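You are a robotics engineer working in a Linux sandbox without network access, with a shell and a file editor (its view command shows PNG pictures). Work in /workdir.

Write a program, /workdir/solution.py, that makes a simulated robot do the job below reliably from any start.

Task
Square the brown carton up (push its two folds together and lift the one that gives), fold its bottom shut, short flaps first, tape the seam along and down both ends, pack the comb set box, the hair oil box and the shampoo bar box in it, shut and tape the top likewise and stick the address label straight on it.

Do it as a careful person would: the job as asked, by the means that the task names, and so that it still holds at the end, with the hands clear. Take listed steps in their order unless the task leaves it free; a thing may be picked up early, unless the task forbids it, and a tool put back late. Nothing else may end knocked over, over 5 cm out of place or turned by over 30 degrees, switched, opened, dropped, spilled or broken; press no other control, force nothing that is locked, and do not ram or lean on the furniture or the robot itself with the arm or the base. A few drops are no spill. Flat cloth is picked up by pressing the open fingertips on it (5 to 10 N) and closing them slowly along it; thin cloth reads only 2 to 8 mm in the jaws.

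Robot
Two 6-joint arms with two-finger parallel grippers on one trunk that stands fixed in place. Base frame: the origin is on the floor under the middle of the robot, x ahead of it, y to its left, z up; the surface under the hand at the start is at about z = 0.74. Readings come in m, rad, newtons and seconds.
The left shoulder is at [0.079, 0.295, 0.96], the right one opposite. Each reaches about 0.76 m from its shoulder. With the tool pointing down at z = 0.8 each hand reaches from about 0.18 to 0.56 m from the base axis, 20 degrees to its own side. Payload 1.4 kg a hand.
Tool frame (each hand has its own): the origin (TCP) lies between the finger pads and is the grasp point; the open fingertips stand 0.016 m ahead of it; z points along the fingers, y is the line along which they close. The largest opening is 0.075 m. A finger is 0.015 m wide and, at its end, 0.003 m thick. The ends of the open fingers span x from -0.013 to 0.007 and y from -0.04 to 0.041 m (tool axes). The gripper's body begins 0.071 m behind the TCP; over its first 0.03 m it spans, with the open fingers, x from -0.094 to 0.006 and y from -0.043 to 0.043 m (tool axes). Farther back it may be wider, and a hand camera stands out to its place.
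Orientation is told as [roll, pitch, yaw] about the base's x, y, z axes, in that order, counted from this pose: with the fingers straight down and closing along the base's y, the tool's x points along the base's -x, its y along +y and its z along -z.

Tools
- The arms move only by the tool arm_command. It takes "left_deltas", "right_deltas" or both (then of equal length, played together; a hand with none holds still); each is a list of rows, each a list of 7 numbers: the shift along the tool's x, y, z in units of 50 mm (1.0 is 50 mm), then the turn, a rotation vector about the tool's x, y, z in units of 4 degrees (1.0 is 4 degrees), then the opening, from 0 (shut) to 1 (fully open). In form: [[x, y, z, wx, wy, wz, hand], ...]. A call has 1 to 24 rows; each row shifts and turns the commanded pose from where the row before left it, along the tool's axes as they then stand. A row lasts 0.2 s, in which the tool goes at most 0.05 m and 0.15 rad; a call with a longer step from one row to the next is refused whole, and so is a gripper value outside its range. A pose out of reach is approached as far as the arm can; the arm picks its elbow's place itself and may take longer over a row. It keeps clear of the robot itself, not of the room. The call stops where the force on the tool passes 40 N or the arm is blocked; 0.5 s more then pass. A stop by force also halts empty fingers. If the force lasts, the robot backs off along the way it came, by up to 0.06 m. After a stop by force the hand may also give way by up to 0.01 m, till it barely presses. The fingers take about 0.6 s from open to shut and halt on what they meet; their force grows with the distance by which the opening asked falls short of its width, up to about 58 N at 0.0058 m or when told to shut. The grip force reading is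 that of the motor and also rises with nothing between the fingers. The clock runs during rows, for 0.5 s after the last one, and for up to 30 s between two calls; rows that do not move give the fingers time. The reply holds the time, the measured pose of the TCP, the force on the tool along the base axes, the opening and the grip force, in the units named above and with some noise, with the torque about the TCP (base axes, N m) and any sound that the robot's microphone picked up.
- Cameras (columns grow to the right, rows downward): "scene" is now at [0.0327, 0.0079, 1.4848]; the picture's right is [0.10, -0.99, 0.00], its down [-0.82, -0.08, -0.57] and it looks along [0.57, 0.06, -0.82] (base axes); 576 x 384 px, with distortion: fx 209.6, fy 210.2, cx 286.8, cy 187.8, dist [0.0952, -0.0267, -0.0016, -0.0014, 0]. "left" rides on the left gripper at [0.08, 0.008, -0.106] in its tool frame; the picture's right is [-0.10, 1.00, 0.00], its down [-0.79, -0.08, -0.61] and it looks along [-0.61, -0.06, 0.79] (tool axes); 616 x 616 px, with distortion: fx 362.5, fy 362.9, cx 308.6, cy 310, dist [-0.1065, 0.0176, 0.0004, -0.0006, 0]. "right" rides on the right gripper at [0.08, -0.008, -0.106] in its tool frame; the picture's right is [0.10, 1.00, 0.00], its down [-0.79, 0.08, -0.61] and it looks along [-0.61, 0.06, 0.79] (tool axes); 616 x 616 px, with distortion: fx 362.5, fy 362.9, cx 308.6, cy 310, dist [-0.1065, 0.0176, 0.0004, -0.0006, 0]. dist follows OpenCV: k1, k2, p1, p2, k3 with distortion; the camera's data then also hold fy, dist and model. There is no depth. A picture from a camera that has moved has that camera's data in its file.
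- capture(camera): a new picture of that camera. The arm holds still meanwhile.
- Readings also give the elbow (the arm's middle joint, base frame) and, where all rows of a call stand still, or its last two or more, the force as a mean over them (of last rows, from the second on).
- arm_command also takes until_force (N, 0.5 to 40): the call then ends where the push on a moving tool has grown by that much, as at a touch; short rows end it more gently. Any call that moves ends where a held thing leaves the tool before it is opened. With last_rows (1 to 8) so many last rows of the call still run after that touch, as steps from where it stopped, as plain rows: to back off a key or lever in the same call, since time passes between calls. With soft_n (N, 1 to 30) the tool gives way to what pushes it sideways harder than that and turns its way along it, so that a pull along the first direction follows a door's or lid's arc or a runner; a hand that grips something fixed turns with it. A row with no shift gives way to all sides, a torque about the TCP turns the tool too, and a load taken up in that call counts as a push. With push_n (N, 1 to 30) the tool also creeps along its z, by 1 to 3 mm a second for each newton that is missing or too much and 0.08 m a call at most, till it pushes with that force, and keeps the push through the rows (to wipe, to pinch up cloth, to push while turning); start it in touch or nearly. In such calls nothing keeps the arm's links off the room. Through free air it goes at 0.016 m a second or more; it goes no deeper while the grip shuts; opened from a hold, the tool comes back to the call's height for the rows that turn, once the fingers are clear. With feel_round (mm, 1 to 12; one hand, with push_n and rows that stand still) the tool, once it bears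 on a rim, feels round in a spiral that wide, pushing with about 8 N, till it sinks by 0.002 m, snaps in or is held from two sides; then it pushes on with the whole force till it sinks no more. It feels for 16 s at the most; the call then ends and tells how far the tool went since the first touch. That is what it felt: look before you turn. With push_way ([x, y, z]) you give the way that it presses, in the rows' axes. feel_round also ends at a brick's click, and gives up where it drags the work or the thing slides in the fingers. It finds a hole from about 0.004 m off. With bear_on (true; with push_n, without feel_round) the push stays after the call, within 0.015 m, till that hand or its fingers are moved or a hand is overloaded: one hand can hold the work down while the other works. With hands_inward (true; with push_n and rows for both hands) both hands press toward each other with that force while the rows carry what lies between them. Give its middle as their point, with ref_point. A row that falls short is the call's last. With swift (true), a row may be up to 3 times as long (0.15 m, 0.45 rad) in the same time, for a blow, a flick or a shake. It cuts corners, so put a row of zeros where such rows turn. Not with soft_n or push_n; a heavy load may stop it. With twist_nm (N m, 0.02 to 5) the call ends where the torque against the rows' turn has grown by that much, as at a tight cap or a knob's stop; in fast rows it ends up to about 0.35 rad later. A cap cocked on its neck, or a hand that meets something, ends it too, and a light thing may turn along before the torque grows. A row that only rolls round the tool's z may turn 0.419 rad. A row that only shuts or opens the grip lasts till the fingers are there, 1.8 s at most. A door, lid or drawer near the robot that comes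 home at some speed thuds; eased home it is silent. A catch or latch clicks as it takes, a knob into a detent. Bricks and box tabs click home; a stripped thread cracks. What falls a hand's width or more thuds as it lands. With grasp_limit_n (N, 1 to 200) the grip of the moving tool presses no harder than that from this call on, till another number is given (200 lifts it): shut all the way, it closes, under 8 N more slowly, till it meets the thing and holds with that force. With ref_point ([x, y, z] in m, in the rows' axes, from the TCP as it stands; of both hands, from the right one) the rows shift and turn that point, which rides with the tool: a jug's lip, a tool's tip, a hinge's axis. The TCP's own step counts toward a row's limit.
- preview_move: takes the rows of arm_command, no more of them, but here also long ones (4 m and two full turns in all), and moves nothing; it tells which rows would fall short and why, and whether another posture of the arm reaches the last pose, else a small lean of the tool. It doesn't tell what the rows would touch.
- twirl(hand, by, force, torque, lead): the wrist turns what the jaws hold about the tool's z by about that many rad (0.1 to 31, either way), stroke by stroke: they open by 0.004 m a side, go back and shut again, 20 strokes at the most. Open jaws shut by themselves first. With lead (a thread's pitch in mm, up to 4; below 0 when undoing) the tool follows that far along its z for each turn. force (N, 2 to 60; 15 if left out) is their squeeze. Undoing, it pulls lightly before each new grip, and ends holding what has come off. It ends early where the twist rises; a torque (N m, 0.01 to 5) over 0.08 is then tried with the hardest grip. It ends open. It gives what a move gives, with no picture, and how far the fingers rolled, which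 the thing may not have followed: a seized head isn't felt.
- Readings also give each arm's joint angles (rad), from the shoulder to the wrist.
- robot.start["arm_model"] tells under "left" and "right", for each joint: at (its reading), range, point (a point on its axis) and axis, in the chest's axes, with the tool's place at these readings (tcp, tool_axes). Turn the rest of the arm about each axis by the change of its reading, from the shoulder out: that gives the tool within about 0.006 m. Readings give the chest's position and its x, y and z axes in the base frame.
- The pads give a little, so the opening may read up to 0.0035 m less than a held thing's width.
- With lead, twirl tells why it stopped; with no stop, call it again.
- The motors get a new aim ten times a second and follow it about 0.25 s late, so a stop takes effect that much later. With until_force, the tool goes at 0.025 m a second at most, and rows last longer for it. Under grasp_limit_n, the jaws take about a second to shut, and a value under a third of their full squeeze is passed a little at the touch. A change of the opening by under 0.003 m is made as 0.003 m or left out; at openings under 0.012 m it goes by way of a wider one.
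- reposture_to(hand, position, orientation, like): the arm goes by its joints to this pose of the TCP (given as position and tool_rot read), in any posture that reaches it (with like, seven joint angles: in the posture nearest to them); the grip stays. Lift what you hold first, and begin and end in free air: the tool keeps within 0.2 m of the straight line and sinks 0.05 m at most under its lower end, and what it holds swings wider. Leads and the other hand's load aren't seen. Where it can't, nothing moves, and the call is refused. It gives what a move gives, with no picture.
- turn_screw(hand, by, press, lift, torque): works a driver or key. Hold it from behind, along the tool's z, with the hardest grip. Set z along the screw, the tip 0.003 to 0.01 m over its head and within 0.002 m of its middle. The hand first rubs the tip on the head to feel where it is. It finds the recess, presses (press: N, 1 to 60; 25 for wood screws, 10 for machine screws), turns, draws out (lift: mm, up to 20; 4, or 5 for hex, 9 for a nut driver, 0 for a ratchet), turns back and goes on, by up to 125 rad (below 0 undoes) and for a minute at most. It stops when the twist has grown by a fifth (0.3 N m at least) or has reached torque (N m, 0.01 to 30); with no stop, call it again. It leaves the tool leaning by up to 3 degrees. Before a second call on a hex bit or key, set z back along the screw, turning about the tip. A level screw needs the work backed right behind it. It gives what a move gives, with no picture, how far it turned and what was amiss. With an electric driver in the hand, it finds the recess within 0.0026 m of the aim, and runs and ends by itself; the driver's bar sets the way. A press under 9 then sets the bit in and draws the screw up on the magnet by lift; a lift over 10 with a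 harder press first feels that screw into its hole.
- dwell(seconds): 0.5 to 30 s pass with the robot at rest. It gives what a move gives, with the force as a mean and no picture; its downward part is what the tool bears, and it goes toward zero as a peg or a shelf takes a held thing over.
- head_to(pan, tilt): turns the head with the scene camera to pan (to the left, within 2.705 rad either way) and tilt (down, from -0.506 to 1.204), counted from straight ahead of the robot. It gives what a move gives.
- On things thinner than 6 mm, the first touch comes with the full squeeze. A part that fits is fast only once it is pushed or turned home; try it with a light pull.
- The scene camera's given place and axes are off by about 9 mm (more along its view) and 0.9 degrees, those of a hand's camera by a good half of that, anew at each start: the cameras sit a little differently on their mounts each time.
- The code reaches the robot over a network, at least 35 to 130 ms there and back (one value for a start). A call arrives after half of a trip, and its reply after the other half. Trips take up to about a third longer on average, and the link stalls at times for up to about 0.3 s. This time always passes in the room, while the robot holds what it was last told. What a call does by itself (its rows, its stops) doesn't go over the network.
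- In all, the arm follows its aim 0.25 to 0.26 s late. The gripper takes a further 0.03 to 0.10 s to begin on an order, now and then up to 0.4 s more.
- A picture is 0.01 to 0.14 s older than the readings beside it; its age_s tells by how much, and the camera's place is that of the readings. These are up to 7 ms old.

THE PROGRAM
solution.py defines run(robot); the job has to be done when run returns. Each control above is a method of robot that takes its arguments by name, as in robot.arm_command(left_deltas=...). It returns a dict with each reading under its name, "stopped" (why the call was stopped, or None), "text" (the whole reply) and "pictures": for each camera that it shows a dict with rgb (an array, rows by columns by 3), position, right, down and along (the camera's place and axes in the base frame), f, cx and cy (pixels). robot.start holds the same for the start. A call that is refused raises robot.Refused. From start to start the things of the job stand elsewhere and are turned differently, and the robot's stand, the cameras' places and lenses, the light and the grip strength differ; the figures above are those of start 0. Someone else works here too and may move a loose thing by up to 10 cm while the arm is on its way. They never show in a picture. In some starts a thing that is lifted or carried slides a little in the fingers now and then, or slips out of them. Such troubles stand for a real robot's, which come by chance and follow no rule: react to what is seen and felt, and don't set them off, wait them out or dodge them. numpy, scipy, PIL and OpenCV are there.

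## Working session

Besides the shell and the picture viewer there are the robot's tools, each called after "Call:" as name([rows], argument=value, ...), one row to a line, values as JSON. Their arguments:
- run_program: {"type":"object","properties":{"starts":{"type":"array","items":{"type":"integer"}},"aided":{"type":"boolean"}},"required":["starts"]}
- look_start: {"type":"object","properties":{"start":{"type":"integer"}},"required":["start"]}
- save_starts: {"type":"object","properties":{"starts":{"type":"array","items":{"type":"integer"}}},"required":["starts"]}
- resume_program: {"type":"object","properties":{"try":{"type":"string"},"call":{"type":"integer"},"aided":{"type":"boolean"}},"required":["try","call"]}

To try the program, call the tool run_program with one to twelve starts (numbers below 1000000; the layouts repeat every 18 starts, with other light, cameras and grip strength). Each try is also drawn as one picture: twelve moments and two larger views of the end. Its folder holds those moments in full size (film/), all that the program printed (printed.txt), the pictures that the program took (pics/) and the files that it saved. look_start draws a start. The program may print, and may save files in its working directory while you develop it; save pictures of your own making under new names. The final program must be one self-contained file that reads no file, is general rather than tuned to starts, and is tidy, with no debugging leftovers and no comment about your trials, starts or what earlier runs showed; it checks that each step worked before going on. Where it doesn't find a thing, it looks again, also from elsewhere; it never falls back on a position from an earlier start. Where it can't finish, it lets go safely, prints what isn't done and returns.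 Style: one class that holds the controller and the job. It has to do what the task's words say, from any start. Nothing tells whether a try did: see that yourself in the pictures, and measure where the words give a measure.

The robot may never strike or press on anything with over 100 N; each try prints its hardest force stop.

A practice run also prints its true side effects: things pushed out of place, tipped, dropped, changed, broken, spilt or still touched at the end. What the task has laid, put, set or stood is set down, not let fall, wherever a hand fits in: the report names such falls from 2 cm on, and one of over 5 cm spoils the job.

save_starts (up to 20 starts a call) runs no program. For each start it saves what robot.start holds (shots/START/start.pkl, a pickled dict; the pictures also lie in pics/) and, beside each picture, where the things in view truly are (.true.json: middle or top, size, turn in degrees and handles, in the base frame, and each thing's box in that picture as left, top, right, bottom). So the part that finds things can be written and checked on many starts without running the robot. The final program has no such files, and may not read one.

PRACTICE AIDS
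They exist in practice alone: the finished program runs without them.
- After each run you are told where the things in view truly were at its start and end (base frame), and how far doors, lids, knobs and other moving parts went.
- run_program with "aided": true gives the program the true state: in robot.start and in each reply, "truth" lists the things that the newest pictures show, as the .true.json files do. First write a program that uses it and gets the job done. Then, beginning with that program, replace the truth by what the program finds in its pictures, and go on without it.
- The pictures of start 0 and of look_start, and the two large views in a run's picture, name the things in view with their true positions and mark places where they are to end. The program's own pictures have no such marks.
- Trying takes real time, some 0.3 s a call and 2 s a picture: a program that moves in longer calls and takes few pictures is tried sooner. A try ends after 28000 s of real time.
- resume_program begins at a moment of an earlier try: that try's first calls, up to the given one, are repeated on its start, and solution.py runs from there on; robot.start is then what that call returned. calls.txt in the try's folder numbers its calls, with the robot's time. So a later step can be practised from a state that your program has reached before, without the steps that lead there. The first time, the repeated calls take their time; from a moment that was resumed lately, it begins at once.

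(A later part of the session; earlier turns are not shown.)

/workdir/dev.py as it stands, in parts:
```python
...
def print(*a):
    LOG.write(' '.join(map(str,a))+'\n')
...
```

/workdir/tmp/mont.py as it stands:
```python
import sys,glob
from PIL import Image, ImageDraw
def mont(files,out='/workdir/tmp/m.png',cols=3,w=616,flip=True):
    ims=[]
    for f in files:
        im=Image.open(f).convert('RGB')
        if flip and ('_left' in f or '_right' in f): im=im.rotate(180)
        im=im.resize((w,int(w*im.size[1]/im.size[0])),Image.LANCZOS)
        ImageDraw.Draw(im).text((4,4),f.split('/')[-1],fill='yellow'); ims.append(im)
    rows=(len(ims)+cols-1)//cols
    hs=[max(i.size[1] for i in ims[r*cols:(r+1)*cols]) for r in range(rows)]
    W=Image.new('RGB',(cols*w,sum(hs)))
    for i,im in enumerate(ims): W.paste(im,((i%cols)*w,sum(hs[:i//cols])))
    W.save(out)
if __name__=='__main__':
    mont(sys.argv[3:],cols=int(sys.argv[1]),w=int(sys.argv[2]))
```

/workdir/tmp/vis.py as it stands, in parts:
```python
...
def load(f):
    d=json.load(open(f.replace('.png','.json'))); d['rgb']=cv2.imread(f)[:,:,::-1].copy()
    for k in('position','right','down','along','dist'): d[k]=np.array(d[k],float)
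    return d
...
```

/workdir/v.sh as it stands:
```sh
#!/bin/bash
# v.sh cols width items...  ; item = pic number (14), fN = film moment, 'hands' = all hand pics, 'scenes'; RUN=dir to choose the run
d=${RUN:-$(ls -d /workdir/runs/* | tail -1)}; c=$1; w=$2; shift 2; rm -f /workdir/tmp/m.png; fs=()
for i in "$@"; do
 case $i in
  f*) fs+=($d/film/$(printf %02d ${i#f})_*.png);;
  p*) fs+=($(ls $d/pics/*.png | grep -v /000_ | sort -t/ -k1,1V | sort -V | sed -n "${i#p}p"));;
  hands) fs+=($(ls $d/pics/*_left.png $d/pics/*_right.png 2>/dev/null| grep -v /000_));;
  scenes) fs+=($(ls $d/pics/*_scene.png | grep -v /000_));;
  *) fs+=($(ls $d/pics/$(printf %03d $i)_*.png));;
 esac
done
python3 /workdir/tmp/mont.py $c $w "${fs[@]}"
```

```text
truly, at the end (base frame, m): brown carton middle [0.478, -0.008, 0.792], turned -43.0 degrees; address label middle [0.448, -0.051, 0.845], turned -133.0 degrees; brown carton back top flap middle [0.394, -0.108, 0.843], turned to 90.1 degrees (shut 90.0, open 0.0); brown carton back wall middle [0.364, -0.14, 0.792], turned to 92.3 degrees (shut 90.0, open 0.0); red tape gun middle [0.385, -0.334, 0.769], turned -16.0 degrees; brown carton left top flap middle [0.364, -0.019, 0.834], turned to 96.6 degrees (shut 90.0, open 0.0); brown carton right top flap middle [0.478, -0.129, 0.839], turned to 89.9 degrees (shut 90.0, open 0.0); brown carton left wall middle [0.332, 0.009, 0.792], turned to 87.7 degrees (shut 90.0, open 0.0); brown carton front top flap middle [0.448, -0.04, 0.843], turned to 89.9 degrees (shut 90.0, open 0.0); brown carton back bottom flap middle [0.394, -0.108, 0.742], turned to 90.0 degrees (shut 90.0, open 0.0); brown carton right wall middle [0.51, -0.157, 0.792], turned to 87.7 degrees (shut 90.0, open 0.0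); label feeder middle [0.532, 0.296, 0.777], turned -88.0 degrees
truly, parts that move: brown carton back bottom flap turns from 90 (shut) to 0 (open) degrees: 0 at the start, -10.2 to 90 on the way, 90 at the end; brown carton front bottom flap turns from 90 (shut) to 0 (open) degrees: 0 at the start, 0 to 90.6 on the way, 90 at the end; brown carton back wall turns from 90 (shut) to 0 (open) degrees: 178 at the start, 46.5 to 178 on the way, 92.3 at the end; brown carton left bottom flap turns from 90 (shut) to 0 (open) degrees: 0 at the start, 0 to 160.8 on the way, 89.7 at the end; brown carton left wall turns from 90 (shut) to 0 (open) degrees: 2 at the start, 2 to 133.5 on the way, 87.7 at the end; brown carton back top flap turns from 90 (shut) to 0 (open) degrees: 0 at the start, -0.1 to 90.3 on the way, 90.1 at the end; brown carton front top flap turns from 90 (shut) to 0 (open) degrees: 0 at the start, -9.5 to 89.9 on the way, 89.9 at the end; brown carton left top flap turns from 90 (shut) to 0 (open) degrees: 0 at the start, -1.4 to 159.5 on the way, 96.6 at the end
Trouble in trying to pack the hair oil box: there is no gap beside the hair oil box.
Trouble in trying to tape the seam: the arms were stopped (stopped in row 5 (right hand): the held thing left the tool).
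The carton is packed, taped and labelled.

start 243: the program ran to its end; ended at 1604 s after 988 calls; force stops 0; side effects: none; picture: runs/111_start243/film.png
truly, at the start (base frame, m): brown carton middle [0.423, -0.051, 0.742], turned -85.0 degrees; comb set box middle [0.279, 0.196, 0.753], turned -68.0 degrees; brown carton inside top [0.379, -0.055, 0.828], turned -85.0 degrees; hair oil box middle [0.377, 0.177, 0.76], turned -82.0 degrees; shampoo bar box middle [0.463, 0.181, 0.756], turned 74.0 degrees; address label middle [0.563, 0.205, 0.815], turned -105.0 degrees; brown carton left bottom flap middle [0.33, -0.024, 0.749], turned to 0.0 degrees (shut 90.0, open 0.0); brown carton front bottom flap middle [0.33, -0.06, 0.742], turned to 0.0 degrees (shut 90.0, open 0.0); brown carton left wall middle [0.42, -0.016, 0.749], turned to 2.0 degrees (shut 90.0, open 0.0); brown carton back bottom flap middle [0.346, -0.229, 0.752], turned to 0.0 degrees (shut 90.0, open 0.0); brown carton back wall middle [0.439, -0.22, 0.752], turned to 178.0 degrees (shut 90.0, open 0.0); brown carton left top flap middle [0.509, -0.008, 0.749], turned to 0.0 degrees (shut 90.0, open 0.0); brown carton front top flap middle [0.517, -0.042, 0.742], turned to 0.0 degrees (shut 90.0, open 0.0); label feeder middle [0.589, 0.198, 0.777], turned -105.0 degrees; brown carton back top flap middle [0.532, -0.211, 0.752], turned to 0.0 degrees (shut 90.0, open 0.0); red tape gun middle [0.446, -0.415, 0.769], turned 14.0 degrees
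truly, at the end (base frame, m): brown carton middle [0.484, -0.011, 0.792], turned -41.0 degrees; address label middle [0.454, -0.057, 0.845], turned -131.0 degrees; brown carton back top flap middle [0.404, -0.114, 0.843], turned to 90.2 degrees (shut 90.0, open 0.0); brown carton back wall middle [0.376, -0.147, 0.792], turned to 92.2 degrees (shut 90.0, open 0.0); brown carton left top flap middle [0.371, -0.026, 0.835], turned to 96.0 degrees (shut 90.0, open 0.0); brown carton right top flap middle [0.489, -0.131, 0.839], turned to 90.0 degrees (shut 90.0, open 0.0); brown carton left wall middle [0.338, 0.0, 0.792], turned to 87.8 degrees (shut 90.0, open 0.0); brown carton front top flap middle [0.456, -0.044, 0.843], turned to 90.3 degrees (shut 90.0, open 0.0); brown carton back bottom flap middle [0.404, -0.114, 0.742], turned to 90.0 degrees (shut 90.0, open 0.0); red tape gun middle [0.442, -0.416, 0.769], turned 14.0 degrees; brown carton right wall middle [0.523, -0.158, 0.792], turned to 87.8 degrees (shut 90.0, open 0.0)
truly, parts that move: brown carton left bottom flap turns from 90 (shut) to 0 (open) degrees: 0 at the start, -0.4 to 162.6 on the way, 89.7 at the end; brown carton front bottom flap turns from 90 (shut) to 0 (open) degrees: 0 at the start, 0 to 90.7 on the way, 90 at the end; brown carton left wall turns from 90 (shut) to 0 (open) degrees: 2 at the start, 2 to 133.4 on the way, 87.8 at the end; brown carton back bottom flap turns from 90 (shut) to 0 (open) degrees: 0 at the start, -9.7 to 90.3 on the way, 90 at the end; brown carton back wall turns from 90 (shut) to 0 (open) degrees: 178 at the start, 46.6 to 178 on the way, 92.2 at the end; brown carton left top flap turns from 90 (shut) to 0 (open) degrees: 0 at the start, -1 to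 158.8 on the way, 96 at the end; brown carton front top flap turns from 90 (shut) to 0 (open) degrees: 0 at the start, -7.2 to 90.3 on the way, 90.3 at the end; brown carton back top flap turns from 90 (shut) to 0 (open) degrees: 0 at the start, -0.3 to 90.3 on the way, 90.2 at the end
The carton is packed, taped and labelled.

start 244: the program ran to its end; ended at 1553 s after 990 calls; force stops 0; side effects: none; picture: runs/111_start244/film.png
truly, at the start (base frame, m): brown carton middle [0.337, -0.001, 0.742], turned -95.0 degrees; comb set box middle [0.232, 0.249, 0.753], turned 87.0 degrees; brown carton inside top [0.293, 0.003, 0.828], turned -95.0 degrees; hair oil box middle [0.345, 0.321, 0.76], turned 55.0 degrees; shampoo bar box middle [0.377, 0.18, 0.756], turned -90.0 degrees; address label middle [0.501, 0.229, 0.815], turned -91.0 degrees; brown carton left bottom flap middle [0.251, 0.042, 0.749], turned to 0.0 degrees (shut 90.0, open 0.0); brown carton front bottom flap middle [0.244, 0.007, 0.742], turned to 0.0 degrees (shut 90.0, open 0.0); brown carton left wall middle [0.34, 0.034, 0.749], turned to 2.0 degrees (shut 90.0, open 0.0); label feeder middle [0.527, 0.229, 0.777], turned -91.0 degrees; brown carton back bottom flap middle [0.229, -0.162, 0.752], turned to 0.0 degrees (shut 90.0, open 0.0); brown carton back wall middle [0.323, -0.17, 0.752], turned to 178.0 degrees (shut 90.0, open 0.0); brown carton left top flap middle [0.43, 0.026, 0.749], turned to 0.0 degrees (shut 90.0, open 0.0); brown carton front top flap middle [0.431, -0.009, 0.742], turned to 0.0 degrees (shut 90.0, open 0.0); brown carton back top flap middle [0.416, -0.178, 0.752], turned to 0.0 degrees (shut 90.0, open 0.0); red tape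 gun middle [0.386, -0.396, 0.769], turned 28.0 degrees
truly, at the end (base frame, m): brown carton middle [0.482, -0.03, 0.792], turned -48.0 degrees; address label middle [0.442, -0.068, 0.845], turned -139.0 degrees; brown carton back top flap middle [0.39, -0.123, 0.843], turned to 90.2 degrees (shut 90.0, open 0.0); brown carton back wall middle [0.358, -0.152, 0.792], turned to 92.2 degrees (shut 90.0, open 0.0); brown carton right top flap middle [0.472, -0.15, 0.839], turned to 89.9 degrees (shut 90.0, open 0.0); brown carton left top flap middle [0.368, -0.031, 0.834], turned to 96.5 degrees (shut 90.0, open 0.0); red tape gun middle [0.387, -0.398, 0.769], turned 28.0 degrees; brown carton front top flap middle [0.45, -0.059, 0.843], turned to 90.0 degrees (shut 90.0, open 0.0); brown carton back bottom flap middle [0.39, -0.123, 0.742], turned to 90.0 degrees (shut 90.0, open 0.0); brown carton left wall middle [0.338, -0.001, 0.792], turned to 87.8 degrees (shut 90.0, open 0.0); brown carton right wall middle [0.502, -0.181, 0.792], turned to 87.8 degrees (shut 90.0, open 0.0); label feeder middle [0.526, 0.231, 0.777], turned -92.0 degrees
truly, parts that move: brown carton left bottom flap turns from 90 (shut) to 0 (open) degrees: 0 at the start, 0 to 161.9 on the way, 89.7 at the end; brown carton front bottom flap turns from 90 (shut) to 0 (open) degrees: 0 at the start, -0.7 to 90.7 on the way, 90 at the end; brown carton left wall turns from 90 (shut) to 0 (open) degrees: 2 at the start, 2 to 132.6 on the way, 87.8 at the end; brown carton back bottom flap turns from 90 (shut) to 0 (open) degrees: 0 at the start, -10.7 to 90.2 on the way, 90 at the end; brown carton back wall turns from 90 (shut) to 0 (open) degrees: 178 at the start, 47.4 to 178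 on the way, 92.2 at the end; brown carton left top flap turns from 90 (shut) to 0 (open) degrees: 0 at the start, 0 to 159.6 on the way, 96.5 at the end; brown carton front top flap turns from 90 (shut) to 0 (open) degrees: 0 at the start, -9.1 to 90 on the way, 90 at the end; brown carton back top flap turns from 90 (shut) to 0 (open) degrees: 0 at the start, -0.1 to 90.3 on the way, 90.2 at the end
The carton is packed, taped and labelled.

start 245: the program ran to its end; ended at 1623 s after 1002 calls; force stops 0; side effects: none; picture: runs/111_start245/film.png
truly, at the start (base frame, m): brown carton middle [0.366, -0.064, 0.742], turned -100.0 degrees; comb set box middle [0.239, 0.234, 0.753], turned 81.0 degrees; brown carton inside top [0.322, -0.056, 0.828], turned -100.0 degrees; hair oil box middle [0.326, 0.175, 0.76], turned -91.0 degrees; shampoo bar box middle [0.409, 0.174, 0.756], turned -89.0 degrees; address label middle [0.511, 0.208, 0.815], turned -112.0 degrees; brown carton left bottom flap middle [0.283, -0.013, 0.749], turned to 0.0 degrees (shut 90.0, open 0.0); brown carton front bottom flap middle [0.274, -0.047, 0.742], turned to 0.0 degrees (shut 90.0, open 0.0); brown carton left wall middle [0.372, -0.029, 0.749], turned to 2.0 degrees (shut 90.0, open 0.0); brown carton back bottom flap middle [0.244, -0.215, 0.752], turned to 0.0 degrees (shut 90.0, open 0.0); brown carton left top flap middle [0.461, -0.045, 0.749], turned to 0.0 degrees (shut 90.0, open 0.0); brown carton back wall middle [0.337, -0.231, 0.752], turned to 178.0 degrees (shut 90.0, open 0.0); brown carton front top flap middle [0.458, -0.08, 0.742], turned to 0.0 degrees (shut 90.0, open 0.0); label feeder middle [0.535, 0.198, 0.777], turned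 -112.0 degrees; brown carton back top flap middle [0.429, -0.247, 0.752], turned to 0.0 degrees (shut 90.0, open 0.0); red tape gun middle [0.378, -0.432, 0.769], turned 7.0 degrees
truly, at the end (base frame, m): brown carton middle [0.472, -0.006, 0.792], turned -42.0 degrees; address label middle [0.433, -0.049, 0.845], turned -133.0 degrees; brown carton back top flap middle [0.389, -0.107, 0.843], turned to 90.2 degrees (shut 90.0, open 0.0); brown carton back wall middle [0.36, -0.139, 0.792], turned to 92.2 degrees (shut 90.0, open 0.0); brown carton left top flap middle [0.358, -0.018, 0.834], turned to 96.4 degrees (shut 90.0, open 0.0); brown carton right top flap middle [0.473, -0.126, 0.839], turned to 90.0 degrees (shut 90.0, open 0.0); brown carton left wall middle [0.325, 0.009, 0.792], turned to 87.8 degrees (shut 90.0, open 0.0); brown carton front top flap middle [0.443, -0.038, 0.843], turned to 90.3 degrees (shut 90.0, open 0.0); red tape gun middle [0.375, -0.43, 0.769], turned 6.0 degrees; brown carton back bottom flap middle [0.389, -0.107, 0.742], turned to 90.0 degrees (shut 90.0, open 0.0); brown carton right wall middle [0.506, -0.154, 0.792], turned to 87.8 degrees (shut 90.0, open 0.0); label feeder middle [0.535, 0.198, 0.777], turned -112.0 degrees
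truly, parts that move: brown carton left bottom flap turns from 90 (shut) to 0 (open) degrees: 0 at the start, 0 to 160.8 on the way, 90 at the end; brown carton front bottom flap turns from 90 (shut) to 0 (open) degrees: 0 at the start, 0 to 90.7 on the way, 90 at the end; brown carton left wall turns from 90 (shut) to 0 (open) degrees: 2 at the start, 2 to 133.5 on the way, 87.8 at the end; brown carton back bottom flap turns from 90 (shut) to 0 (open) degrees: 0 at the start, -10.4 to 90.4 on the way, 90 at the end; brown carton left top flap turns from 90 (shut) to 0 (open) degrees: 0 at the start, -1.2 to 159.4 on the way, 96.4 at the end; brown carton back wall turns from 90 (shut) to 0 (open) degrees: 178 at the start, 46.5 to 178 on the way, 92.2 at the end; brown carton front top flap turns from 90 (shut) to 0 (open) degrees: 0 at the start, -0.7 to 90.3 on the way, 90.3 at the end; brown carton back top flap turns from 90 (shut) to 0 (open) degrees: 0 at the start, -0.4 to 90.3 on the way, 90.2 at the end
The carton is packed, taped and labelled.
```

```bash
cd /workdir; cp solution.py old/solution_111.py; cp -r src old/src_111; cat runs/111_start234/printed.txt; cat src/55_pack.py; tail -120 runs/111_start234/calls.txt | cut -c1-200 | head -130
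```

```text
Trouble in trying to tape the seam: the arms were stopped (stopped in row 16 (right hand): the held thing left the tool).
Trouble in trying to pack the comb set box: something is in the hand's way.
Trouble in trying to pack the comb set box: something is in the hand's way.
Trouble in trying to pack the comb set box: something is in the hand's way.
Trouble in trying to pack the comb set box: something is in the hand's way.
Trouble in trying to pack the comb set box: something is in the hand's way.
Giving up: could not pack the comb set box.
Not done: pack the comb set box; pack the hair oil box; pack the shampoo bar box; fold its top shut; tape its top; put the gun back; stick the label on straight.

    # ------------------------------------------------------------------ packing

    def box_frame(self, name, heading):
        """A frame on a box's top, with y along it and x about at a heading."""
        x, y, _, _, _, yaw, _, _, height = self.things[name]
        return on_table(x, y, heading + wrapped(yaw - heading, 180)) @ pose(height * Z)

    def hand_for(self, name):
        return "left" if self.things[name][1] > 0 else "right"

    def draw_box(self, name, by, pitch):
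        """Draw a box out of its row: towards the robot or, with a pitch over 90, away from it."""
        self.touched = (name, "label", "feeder")
        self.draw(self.hand_for(name), name, self.box_frame(name, 0), self.size(name)[0], by, rot(Y, pitch) @ tool_axes(X, Y), (2, 3))

    def take_box(self, name, end, along, lean, tilt):
        """Grip a box lightly across its width and lift it, with the camera towards its left end (0) or its right (180).

        In a tilted hand it turns till it lies flat on the pads, and is held less well.
        """
        hand, width, depth = self.hand_for(name), self.size(name)[0], DEPTH[name] - 0.0002 * abs(tilt)
        heading = yaw_of(self.box_frame(name, end))

        def top(up, tilt=tilt):
            gripping = touch(self.box_frame(name, heading), (0, along, -depth), rot(Y, tilt) @ down(-90, lean))[0]
            return gripping @ pose(-up * rot(Y, lean) @ Z)

        self.touched = (name,)
        self.strain((hand, "tilt"), 14 - abs(tilt), 11)
        self.travel(hand, top(0.055), width + 0.012 + 0.0002 * abs(tilt))
        self.glance(name)
        self.follow(hand, [top(0.041), top(depth + 0.012)], 0.012, "something is in the hand's way", 0.7)
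        self.settle(hand)
        self.follow(hand, [top(depth / 2), top(0)], 0.012, "something is in the hand's way", 0.5)
        self.settle(hand)
        self.move(**{hand: width + 0.006})
        self.grip(hand, 0.0, 9)
        self.check(abs(self.width(hand) - width) < 0.007, f"the {name} is not in the fingers")
        self.hold(hand, name, top(0, 0))
        self.move(**{hand: shifted(top(0), 0.065 * Z)}, speed=0.6)
        return hand

    def stow_box(self, hand):
        """Lower a box to the carton's floor and, unless it is the last, push it to a long wall."""
        name = self.held[hand]
        carton, (width, _, height), side = self.place("carton"), self.size(name), WALL[name]
        x, y, floor = 0.012 * side - 0.002 * (side == 0), -0.032, 0.008

        def box(up, x=x):
            lean = np.interp(up, (0.06, 0.19), (3 + 250 * x, 16))
            turn = rot(Z, 0 if self.grasp[hand][0, 1] > 0 else 180)
            return self.bringing(hand, carton @ pose((x, y, floor + up), rot(Y, -lean)) @ pose(height / 2 * Z, turn))

        def tips(x, z):
            return touch(carton, (x, y, floor + z), rot(Y, -5 - 250 * x) @ down(-90, 16))

        def go(*path, speed=0.7):
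            self.move(**{hand: list(path)}, speed=speed)

        self.touched = ("carton", name)
        self.travel(hand, box(0.21))
        self.glance("carton")
        self.settle(hand)
        self.follow(hand, [box(0.16), box(0.11), [box(0.06), box(0.04)]], 0.025, f"something is in the {name}'s way", 0.7)
        go(box(0.002), speed=0.3)
        self.check(self.width(hand) > width - 0.007, f"the {name} has left the fingers")
        self.hold(hand, None)
        self.put(name, carton @ pose((side * (0.082 - width / 2), y, floor + height / 2)))
        self.grip(hand, width + 0.007 + 0.005 * abs(side))
        go(box(0.055), speed=0.6)
        if side:
            behind = x - side * (width / 2 + 0.014)
            self.grip(hand, 0.0, 9)
            self.check(self.width(hand) < 0.004, f"the {name} hangs between the fingers")
            self.follow(hand, [tips(behind, height + 0.012), tips(behind, 0.012)], 0.014, f"there is no gap beside the {name}", 0.6)
            go(tips(side * (0.079 - width), 0.012), speed=0.4)
            go(tips(side * 0.015, 0.015), tips(0, 0.07))
        go(box(0.06, 0), box(0.13, 0), box(0.2, 0), speed=1.0)

    def packed_share(self, name):
        """How much of a box shows inside the carton, seen from above. Shade is left out: it looks orange there."""
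        def above(hand, along, lean):
            self.travel(hand, carton @ pose((0, along, 0.225), down(-90, lean)), FULL_OPENING)

        carton, (width, length, height) = self.place("carton"), BOXES[name]
        _, look, values = self.choose([functools.partial(above, h) for h in HANDS], along=(0.03, -0.02, 0.05), lean=(16, 0, 30))
        look(**values)
        view, = self.looks(*look.args)
        self.withdraw(carton[:3, 3])
        rgb, clear = self.sample(view, self.project(view, apply(carton, self.grid((-0.08, 0.08), (-0.115, 0.115), 0.008 + height))))
        lit = rgb.max(2) > 0.65 * np.percentile(rgb.max(2), 72)
        return np.sum(clear & lit & (self.share(view, rgb, self.colours[name]) > 0.55)) * CELL ** 2 / (width * length)

    # ------------------------------------------------------------------ labelling

    def take_label(self, pitch, swing):
        """Pinch the label's free end and peel it off the feeder."""
        def pinch(x, z=0.0):
            return touch(self.place("label"), (x, 0, z), rot(Z, swing) @ rot(Y, pitch) @ tool_axes(X, Y))[0]

        self.touched = ("label", "feeder")
        self.travel("left", pinch(-0.075, 0.008), 0.03)
        self.glance("label")
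        self.settle("left")
        self.move(left=pinch(-0.043), speed=0.3)
        self.settle("left")
        self.hold("left", "label")
        self.move(left=0.012)
        self.grip("left", 0.0)
        self.move(left=[pinch(-0.043, 0.008), pinch(-0.04, 0.025), pinch(-0.04, 0.06), pinch(-0.06, 0.1)], speed=0.4)

    def dab(self, place, x, y, rotation):
        """Press on the label with closed fingertips; wiping would drag the carton along."""
        def tips(z, force=0.0):
            return touch(self.rim(), (*apply(inverse(self.rim()) @ place, (x, y, 0))[:2], 0.002 + z), rotation, -force * Z)

        return [tips(0.012), tips(0), tips(0, 5), tips(0, 5), tips(0), tips(0.012)]

    def lay_label(self, heading, lean):
        """Lay the label along the seam, half over the tape, and let go while the other hand presses it on."""
        place = self.rim() @ pose((0.035, 0, 0.002), rot(Z, -90))

        def end(x, z, tip):
            return self.bringing("left", place @ pose((x, 0, z), rot(Y, tip)) @ pose(0.043 * X))

        def dab(x):
            return self.dab(place, x, 0, down(heading, lean))

        self.touched = ("carton", "label")
        self.travel("left", end(-0.035, 0.075, 0))
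        self.settle("left")
        self.move(left=[end(-0.03, 0.05, 0), end(-0.036, 0.03, 2), end(-0.041, 0.014, 5), end(-0.043, 0.009, 7)], speed=0.3)
        leaving = [end(-0.05, 0.009, 7), end(-0.07, 0.009, 7), end(-0.1, 0.025, 7)]
        self.hold("left", None)
        self.put("label", place)
        self.travel("right", shifted(dab(0.045)[0][0], 0.02 * Z), 0.0)
        self.move(right=dab(0.045) + dab(0.02) + dab(0.01)[:3], speed=0.5)
        self.move(left=[0.012] + leaving, speed=0.2)
        self.move(right=dab(0.01)[4:], speed=0.5)

    def press_label(self, heading, lean):
        """Dab all over the label, going on from the end that is stuck."""
        place = self.place("label") @ pose(rotation=rot(Z, 0 if self.place("label")[:3, 0] @ self.rim()[:3, 1] < 0 else 180))
        dabs = [sum((self.dab(place, x, y, down(heading, lean)) for y in (0.02, -0.02)), []) for x in np.linspace(0.047, -0.047, 6)]
        self.touched = ("carton", "label")
        self.travel("right", shifted(dabs[0][0][0], 0.02 * Z), 0.0)
        for path in dabs:
            self.move(right=path, speed=0.5)
        self.move(right=shifted(self.aim["right"], 0.03 * Z))
610 950.3 s arm_command
611 951.8 s arm_command
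612 953.4 s arm_command
613 954.7 s dwell
614 954.8 s capture
615 954.9 s capture
616 955.1 s capture
617 961.8 s arm_command
618 963.1 s dwell
619 963.2 s capture
620 963.3 s capture
621 963.5 s capture
622 964.5 s arm_command
623 965.3 s arm_command
624 966.9 s dwell
625 968.1 s arm_command
626 969.4 s arm_command
627 971.2 s arm_command
628 974.2 s arm_command
629 975.4 s dwell
630 975.5 s capture
631 975.7 s capture
632 975.8 s capture
633 979.7 s arm_command
634 981.0 s dwell
635 981.1 s capture
636 982.1 s arm_command
637 985.6 s arm_command
638 987.0 s arm_command
639 988.7 s arm_command
640 989.9 s dwell
641 990.0 s capture
642 990.2 s capture
643 990.3 s capture
644 996.1 s arm_command
645 997.3 s dwell
646 997.5 s capture
647 997.6 s capture
648 997.7 s capture
649 998.8 s arm_command
650 999.7 s arm_command
651 1001.3 s dwell
652 1002.5 s arm_command
653 1003.7 s arm_command
654 1005.6 s arm_command
655 1008.5 s arm_command
656 1009.8 s dwell
657 1009.9 s capture
658 1010.0 s capture
659 1010.4 s capture
660 1014.3 s arm_command
661 1015.5 s dwell
662 1015.6 s capture
663 1016.7 s arm_command
664 1020.1 s arm_command
665 1021.7 s arm_command
666 1023.3 s arm_command
667 1024.5 s dwell
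668 1024.7 s capture
669 1024.8 s capture
670 1024.9 s capture
671 1030.7 s arm_command
672 1031.9 s dwell
673 1032.0 s capture
674 1032.2 s capture
675 1032.3 s capture
676 1033.3 s arm_command
677 1034.1 s arm_command
678 1035.8 s dwell
679 1037.0 s arm_command
680 1038.3 s arm_command
681 1040.2 s arm_command
682 1043.1 s arm_command
683 1044.4 s dwell
684 1044.5 s capture
685 1044.6 s capture
686 1044.8 s capture
687 1048.7 s arm_command
688 1049.9 s dwell
689 1050.0 s capture
690 1051.1 s arm_command
691 1054.5 s arm_command
692 1055.4 s arm_command
693 1057.0 s dwell
694 1058.2 s arm_command
695 1059.4 s arm_command
696 1061.1 s arm_command
697 1063.9 s arm_command
698 1065.2 s dwell
699 1065.3 s capture
700 1065.4 s capture
701 1065.6 s capture
702 1070.5 s arm_command
703 1071.8 s dwell
704 1071.9 s capture
705 1072.0 s capture
706 1072.2 s capture
707 1073.2 s arm_command
708 1074.4 s arm_command
709 1075.2 s arm_command
710 1076.1 s arm_command
711 1076.9 s arm_command
712 1077.7 s arm_command
713 1078.6 s arm_command
714 1079.6 s arm_command
715 1081.2 s arm_command
716 1084.5 s arm_command
717 1085.5 s arm_command
718 1086.8 s arm_command
719 1087.6 s arm_command
720 1088.6 s arm_command
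721 1089.8 s arm_command
722 1091.1 s arm_command
723 1094.5 s arm_command
724 1095.7 s dwell
725 1095.8 s capture
726 1095.9 s capture
727 1096.1 s capture
728 1097.3 s arm_command
729 1099.3 s arm_command
```

View /workdir/runs/111_start234/film.png

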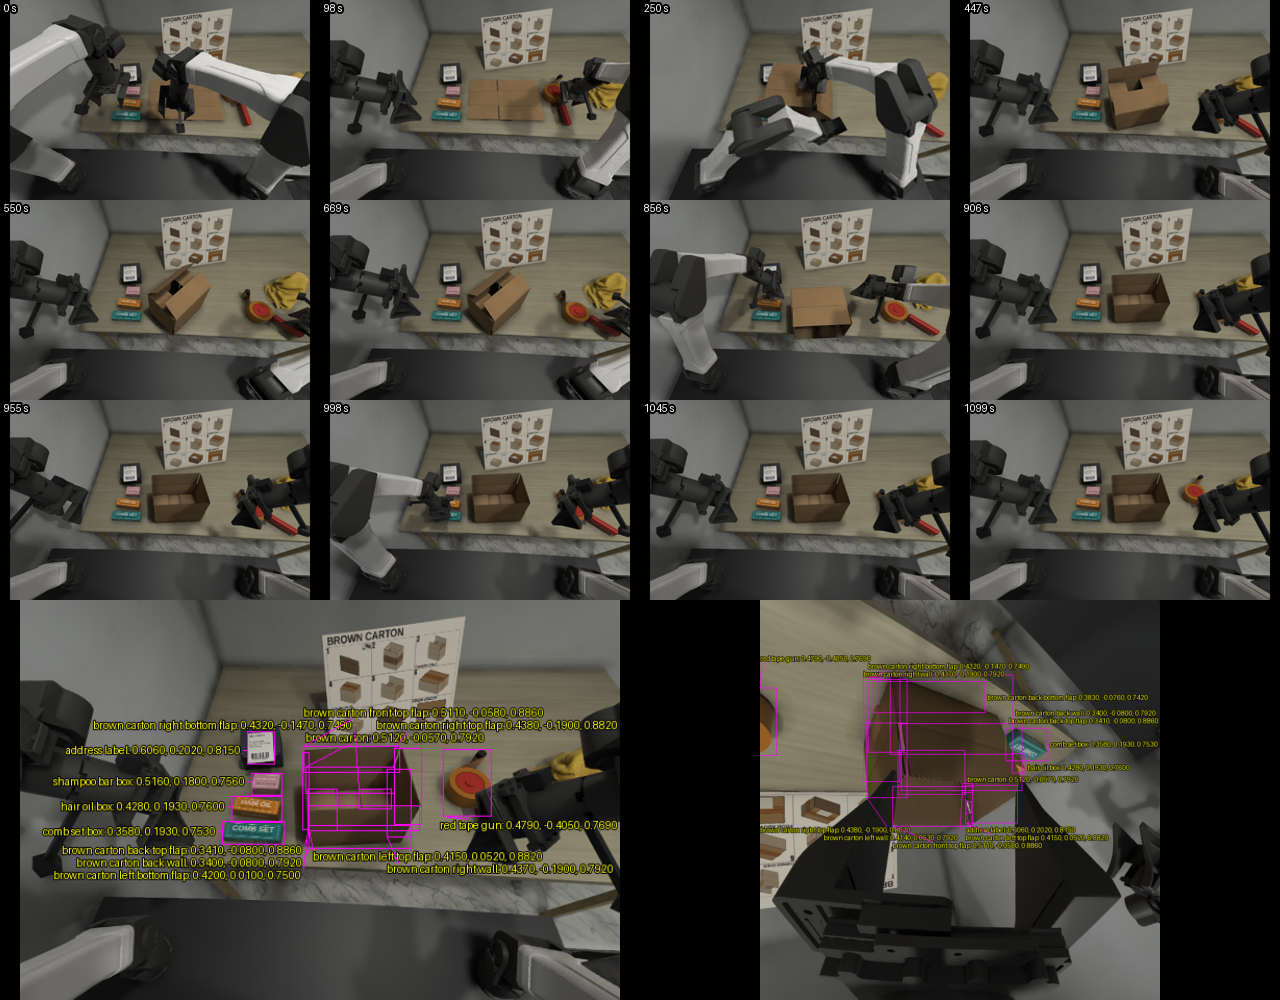

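```bash
cd /workdir && cat src/10_motion.py; ls runs/111_start234/pics | grep png | sort -n | tail -50 | tr '\n' ' '
```

```text
    # ------------------------------------------------------------------ kinematics

    def reading(self, hand):
        turn = Rotation.from_euler("xyz", self.state[hand + "_tool_rot"]).as_matrix()
        return pose(self.state[hand + "_position"], turn @ TOOL_DOWN)

    def force(self, hand):
        return np.array(self.state[hand + "_contact_force"], float)

    def width(self, hand):
        return self.state[hand + "_gripper_width"]

    def links(self, hand, q):
        """Tool pose for joint angles, with a point and the axis of every joint."""
        side = SIDE[hand]
        offsets = ((0.06, 0.3 * side, 0), (0.02, 0, 0), (0, 0, 0.264), (-0.06, 0, 0.245), (0, 0, -0.074), (0, 0, 0))
        local_axes = (-side * Z, Y, Y, Y, side * X, side * Z)
        point, turn, points, axes = self.chest, np.eye(3), [], []
        for offset, axis, angle in zip(offsets, local_axes, q - (0, 0, 0, np.pi, np.pi / 2, 0)):
            point = point + turn @ offset
            points.append(point)
            axes.append(turn @ axis)
            turn = turn @ cv2.Rodrigues(axis * angle)[0]
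        turn = turn @ TOOL_DOWN
        return pose(point + turn @ (0.044, 0, 0.1663), turn), np.array(points), np.array(axes)

    def joints_for(self, hand, frame):
        """Joint angles for a tool pose and their least distance from a limit (negative: out of reach)."""
        side = SIDE[hand]
        wrist = apply(frame, (-0.044, 0, -0.1663)) - self.chest - (0.06, 0.3 * side, 0)
        azimuth = np.arctan2(wrist[1], wrist[0])
        c, s = np.cos(azimuth), np.sin(azimuth)
        m = np.array([[c, s, 0], [-s, c, 0], [0, 0, 1]]) @ frame[:3, :3] @ TOOL_DOWN
        pitch = np.pi + np.arctan2(m[0, 2], m[2, 2])
        if pitch > 1.7 * np.pi:
            pitch -= 2 * np.pi
        sway = -np.arcsin(np.clip(m[1, 2], -1, 1))
        roll = np.arctan2(m[1, 0], m[1, 1])
        out = np.hypot(wrist[0], wrist[1]) - 0.02 - 0.074 * np.sin(pitch)
        up = wrist[2] - 0.074 * np.cos(pitch)
        upper, fore = 0.264, np.hypot(0.245, 0.06)
        cosine = (out ** 2 + up ** 2 - upper ** 2 - fore ** 2) / (2 * upper * fore)
        bend = np.arccos(np.clip(cosine, -1, 1))
        shoulder = np.arctan2(out, up) - np.arctan2(fore * np.sin(bend), upper + fore * np.cos(bend))
        elbow = bend + np.arctan2(0.06, 0.245)
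        q = np.array([-side * azimuth, shoulder, elbow, pitch - shoulder - elbow, np.pi / 2 + side * sway, side * roll])
        margin = min(np.min(q - JOINT_LOW), np.min(JOINT_HIGH - q), 1.2 * (0.985 - cosine), 4 * (0.985 - cosine))
        return q, margin

    def torques(self, hand, q, *loads):
        """Joint torques from forces, each given with its point of attack in the tool's frame."""
        frame, points, axes = self.links(hand, q)
        return np.sum(axes * sum(np.cross(apply(frame, at) - points, force) for force, at in loads), axis=1)

    def sag(self, hand, q):
        """How far the weight of the hand and its load bends each joint beyond its reading."""
        weight, centre = self.load[hand]
        return JOINT_FLEX * self.torques(hand, q, (-11.0 * Z, (-0.04, 0, -0.13)), (-weight * Z, centre))

    def true_pose(self, hand, q, errors=None):
        errors = self.errors[hand] if errors is None else errors
        return shifted(self.links(hand, q + errors[:6] + self.sag(hand, q))[0], errors[6:9])

    def motor_angles(self, hand, frame):
        """Joint readings at which the tool truly has this pose."""
        q = self.joints_for(hand, shifted(frame, -self.errors[hand][6:9]))[0]
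        return q - self.errors[hand][:6] - self.sag(hand, q)

    def tool(self, hand):
        return self.true_pose(hand, self.joints_for(hand, self.reading(hand))[0])

    def reach(self, hand, frames):
        """The least margin to the joints' limits over these tool poses."""
        worst = np.inf
        for frame in frames:
            q, margin = self.joints_for(hand, shifted(frame, -self.errors[hand][6:9]))
            q = q - self.errors[hand][:6]
            worst = min(worst, margin, np.min(q - JOINT_LOW), np.min(JOINT_HIGH - q))
        return worst

    def balls(self, hand, frame, opening, loaded=True):
        """Centres and radii of balls that fill an arm, from the fingertips to the upper arm."""
        q = self.joints_for(hand, frame)[0]
        _, points, axes = self.links(hand, q)
        finger = FINGER_BALLS + (0, max(opening, self.size(self.held[hand])[0]) / 2, 0, 0)
        on_tool = np.vstack([finger, finger * (1, -1, 1, 1), HAND_BALLS] + [self.carried[hand]] * loaded)
        shoulder, elbow, fore, wrist = points[1:5]
        motor = wrist + np.outer(WRIST_BALLS[:, 0], SIDE[hand] * axes[4]) + np.outer(WRIST_BALLS[:, 1], unit(fore - wrist))
        arm = np.vstack([np.linspace(fore, elbow, 6), np.linspace(elbow, shoulder, 6)[1:4]])
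        radii = np.r_[on_tool[:, 3], WRIST_BALLS[:, 2], .042, .032, .03, .032, .04, .045, .04, .04, .04]
        return np.vstack([apply(frame, on_tool[:, :3]), motor, arm]), radii

    def body_gap(self, hand, frame, arm):
        """Spare room between an arm's balls and the trunk, the head's column and the arm's own foot.

        The robot also minds that room itself, at the pose that it takes itself to have.
        """
        def gap(centres, radii):
            trunk = distances(centres, *solids([(pose(TRUNK[0]), TRUNK[1])]))[:, 0]
            column = np.hypot(centres[:, 0] + 0.04, centres[:, 1]) - 0.025
            from_foot = centres - (0.06, 0.3 * SIDE[hand], 0.965)
            foot = np.linalg.norm(np.c_[from_foot[:, :2], np.maximum(from_foot[:, 2], 0)], axis=1) - 0.055
            return np.min((np.minimum.reduce([trunk, column, foot]) - radii)[:-8])

        if gap(*arm) > 0.06:
            return gap(*arm) - self.leeway
        centres, radii = self.balls(hand, self.commanded(hand, frame), self.opening[hand], False)
        return min(gap(*arm), gap(centres, radii + self.leeway - 0.009 * (np.arange(len(radii)) < 2 * len(FINGER_BALLS))))

    @staticmethod
    def gap_between(one, other):
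        return np.min(np.linalg.norm(one[0][:, None] - other[0], axis=2) - one[1][:, None] - other[1])

    # ------------------------------------------------------------------ motion

    def call(self, name, **arguments):
        if self.rehearsing:
            return self.state
        try:
            reply = getattr(self.robot, name)(**arguments)
        except self.robot.Refused as refusal:
            raise Failed(f"the robot refused a call ({refusal})") from None
        self.sounds += "".join(line for line in reply["text"].splitlines() if line.startswith("heard"))
        if "time_s" in reply:
            self.state = reply
        return reply

    def check(self, condition, complaint):
        if not (condition or self.rehearsing):
            raise Failed(complaint)

    def wait(self, seconds):
        self.call("dwell", seconds=seconds)

    def grip(self, hand, opening, force=200):
        """Work the fingers alone, and wait till they are there."""
        self.opening[hand] = opening
        self.send({hand + "_deltas": [[0] * 6 + [opening / FULL_OPENING]], "grasp_limit_n": force})

    def both(self, path, speed=1.0):
        """Move both hands, each along the path that a function gives for its side."""
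        self.move(path(SIDE["left"]), path(SIDE["right"]), speed)

    def move(self, left=None, right=None, speed=1.0):
        """Lead the hands through waypoints.

        A waypoint is a tool pose, an opening (m), a force for the fingertips to exert (N), or a tuple of these.
        """
        paths = {h: p if isinstance(p, list) else [p] for h, p in zip(HANDS, (left, right)) if p is not None}
        rows = {h: [] for h in paths}
        at = {h: (self.opening[h], self.push[h], self.aim[h]) for h in paths}
        for i in range(max(map(len, paths.values()))):
            goals, count = {h: list(at[h]) for h in paths}, 1
            for h, path in paths.items():
                entry = path[min(i, len(path) - 1)]
                for part in entry if isinstance(entry, tuple) else (entry,):
                    goals[h][np.ndim(part)] = part
                size = max(np.linalg.norm(goals[h][2][:3, 3] - at[h][2][:3, 3]) / 0.035,
                           np.linalg.norm(turn_between(at[h][2], goals[h][2])) / 0.11)
                size += np.linalg.norm(goals[h][1] - at[h][1]) / 6
                count = max(count, int(np.ceil(size / (2.5 if self.rehearsing else speed) - 1e-6)))
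            for h in paths:
                for t in np.arange(1, count + 1) / count:
                    rows[h].append((goals[h][0], at[h][1] + t * (goals[h][1] - at[h][1]), blend(at[h][2], goals[h][2], t)))
            at = goals
        (self.judge if self.rehearsing else self.play)(rows)

    def play(self, rows):
        """Send rows of (opening, force, pose)."""
        for first in range(0, len(next(iter(rows.values()))), 24):
            deltas, sent = {h + "_deltas": [] for h in rows}, {h: [] for h in rows}
            for h, listed in rows.items():
                before = self.motor_angles(h, self.aim[h])
                for self.opening[h], self.push[h], self.aim[h] in listed[first:first + 24]:
                    q = self.motor_angles(h, self.aim[h])
                    self.drag[h] = np.clip(self.drag[h] + 2 * (q - before), -JOINT_FRICTION, JOINT_FRICTION)
                    deltas[h + "_deltas"].append(self.row(h, q))
                    sent[h].append((self.opening[h], self.push[h], self.command[h]))
                    before = q
            self.send(deltas, sent)

    def send(self, deltas, sent=None):
        """Make a call of rows. Where it is cut short, work out from what was sent how the robot is now commanded."""
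        reply = self.call("arm_command", **deltas)
        why = reply["stopped"] or "".join(re.findall(".*out of reach.*", reply["text"]))
        if not why:
            return
        row = re.search(r"row (\d+)", why)
        for h in sent if sent and row else ():
            self.opening[h], self.push[h], self.command[h] = sent[h][min(int(row[1]), len(sent[h])) - 1]
        for h in HANDS:
            if reply["stopped"]:
                self.command[h], self.push[h], self.astray = self.reading(h), np.zeros(3), set()
            elif f"{h} hand" in why:
                self.command[h] = self.links(h, self.pushing(h, self.joints_for(h, self.reading(h))[0]))[0]
                self.astray.add(h)
            if reply["stopped"] or h + "_deltas" in deltas:
                self.aim[h], self.drag[h] = self.tool(h), np.zeros(6)
        self.leeway += 0.002 * ("would meet" in why)
        raise Failed(f"the arms were stopped ({why.split(';')[0]})")

    def pushing(self, hand, q):
        """The joint angles to command, for the soft joints to bear the load and exert the force at these."""
        weight, centre = self.load[hand]
        return q + self.torques(hand, q, (self.push[hand], self.working_point[hand]), (weight * Z, centre)) / JOINT_STIFFNESS

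    def row(self, hand, q):
        """The row that commands these joint readings, with allowance for friction and for the force to exert."""
        q = self.pushing(hand, q) + self.drag[hand]
        frame = self.links(hand, np.clip(q, JOINT_LOW + 0.002, JOINT_HIGH - 0.002))[0]
        shift = apply(inverse(self.command[hand]), frame[:3, 3])
        turn = turn_between(self.command[hand], frame)
        part = 1 / max(1.0, np.linalg.norm(shift) / 0.049, np.linalg.norm(turn) / 0.148)
        self.command[hand] = blend(self.command[hand], frame, part)
        opening = np.clip(self.opening[hand] / FULL_OPENING, 0, 1)
        return [float(v) for v in (*(part * shift / 0.05), *(part * np.degrees(turn) / 4), opening)]

    def commanded(self, hand, frame):
        """The pose that the robot takes itself to be told, for the tool to have this one."""
        return self.links(hand, self.pushing(hand, self.motor_angles(hand, frame)))[0]

    def follow(self, hand, path, slack, complaint, speed=1.0):
        """Lead a hand through waypoints, as long as it keeps up with them."""
        for waypoint in path:
            self.move(**{hand: waypoint}, speed=speed)
            self.check(np.linalg.norm(self.miss(hand)) < slack, complaint)

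    def miss(self, hand):
        """Where the working point is, counted from where it is meant to be."""
        if self.rehearsing:
            return np.zeros(3)
        return apply(self.tool(hand), self.working_point[hand]) - apply(self.aim[hand], self.working_point[hand])

    def settle(self, *hands, tolerance=0.0012):
        """In free air, take up what the joints' friction has left of the last motion."""
        for _ in range(4):
            off = [h for h in hands if np.linalg.norm(self.miss(h)) > tolerance]
            if not off:
                return
            deltas = {}
            for h in off:
                wanted = self.motor_angles(h, self.aim[h])
                lag = wanted - self.joints_for(h, self.reading(h))[0]
                self.drag[h] = np.clip(self.drag[h] + lag, -JOINT_FRICTION - 0.03, JOINT_FRICTION + 0.03)
                deltas[h + "_deltas"] = [self.row(h, wanted)]
            self.send(deltas)

610_left.png 616_left.png 617_right.png 618_scene.png 621_left.png 622_right.png 623_scene.png 632_left.png 633_right.png 634_scene.png 637_left.png 643_left.png 644_right.png 645_scene.png 648_left.png 649_right.png 650_scene.png 659_left.png 660_right.png 661_scene.png 664_left.png 670_left.png 671_right.png 672_scene.png 675_left.png 676_right.png 677_scene.png 686_left.png 687_right.png 688_scene.png 691_left.png 697_left.png 698_right.png 699_scene.png 702_left.png 703_right.png 704_scene.png 713_left.png 714_right.png 715_scene.png 718_left.png 728_left.png 729_right.png 730_scene.png 733_left.png 734_right.png 735_scene.png 754_left.png 755_right.png 756_scene.png 
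```

```bash
cd /workdir && RUN=runs/111_start234 ./v.sh 3 620 648 650 675 677 702 704; cat exp/x.py | head -80; cat build.sh; python3 - <<'E'
import json
for n in (621,648,675,702,728):
    try:
        d=json.load(open(f'/workdir/runs/111_start234/pics/{n}_left.json')); print(n,{k:d[k] for k in ('position','along') if k in d})
    except Exception as e: print(n,e)
E
```

```text
def experiment(c):
    c.survey();c.mark(0)
    if abs(yaw_of(c.table_corner))>20:
        c.observe('label');c.note_feeder()
        call=c.call
        def cl(name,**k):
            r=call(name,**k)
            if name=='arm_command' and not c.rehearsing: print('      ',c.n,c.force('left'),c.width('left'),c.state['left_joint angles'])
            return r
        c.call=cl
        try: c.do(c.take_label,pitch=(25,18,40),swing=(0,-50,50))
        except Failed as e: print(e);c.back_off()
        c.withdraw(c.centre('carton'));c.looks(*CAMERAS)
        return
    for i,(what,st) in enumerate(c.stages()):
        if i<(2 if c.things['gun'][5]>15 and i<=2 and c.gun_home is None or getattr(c,'short',0) else 99): 
            if i==0: c.short=c.things['gun'][5]>15
            st();c.stage=i+1;c.mark(i+1)
#!/bin/bash
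# usage: build.sh exp/file.py  -> solution.py for development
cd /workdir
cat src/[0-8]*.py > lib.py
cat lib.py dev.py $1 > solution.py
python3 -c "import ast;ast.parse(open('solution.py').read())"
621 {'position': [0.3452, 0.3207, 0.881], 'along': [-0.0072, -0.8544, -0.5196]}
648 {'position': [0.3435, 0.3249, 0.8829], 'along': [-0.0064, -0.8469, -0.5317]}
675 {'position': [0.3429, 0.3209, 0.8788], 'along': [-0.0013, -0.8546, -0.5194]}
702 {'position': [0.344, 0.3224, 0.8772], 'along': [-0.0063, -0.8559, -0.5171]}
728 {'position': [0.2057, 0.3442, 1.0644], 'along': [0.3511, -0.9359, -0.0293]}
```

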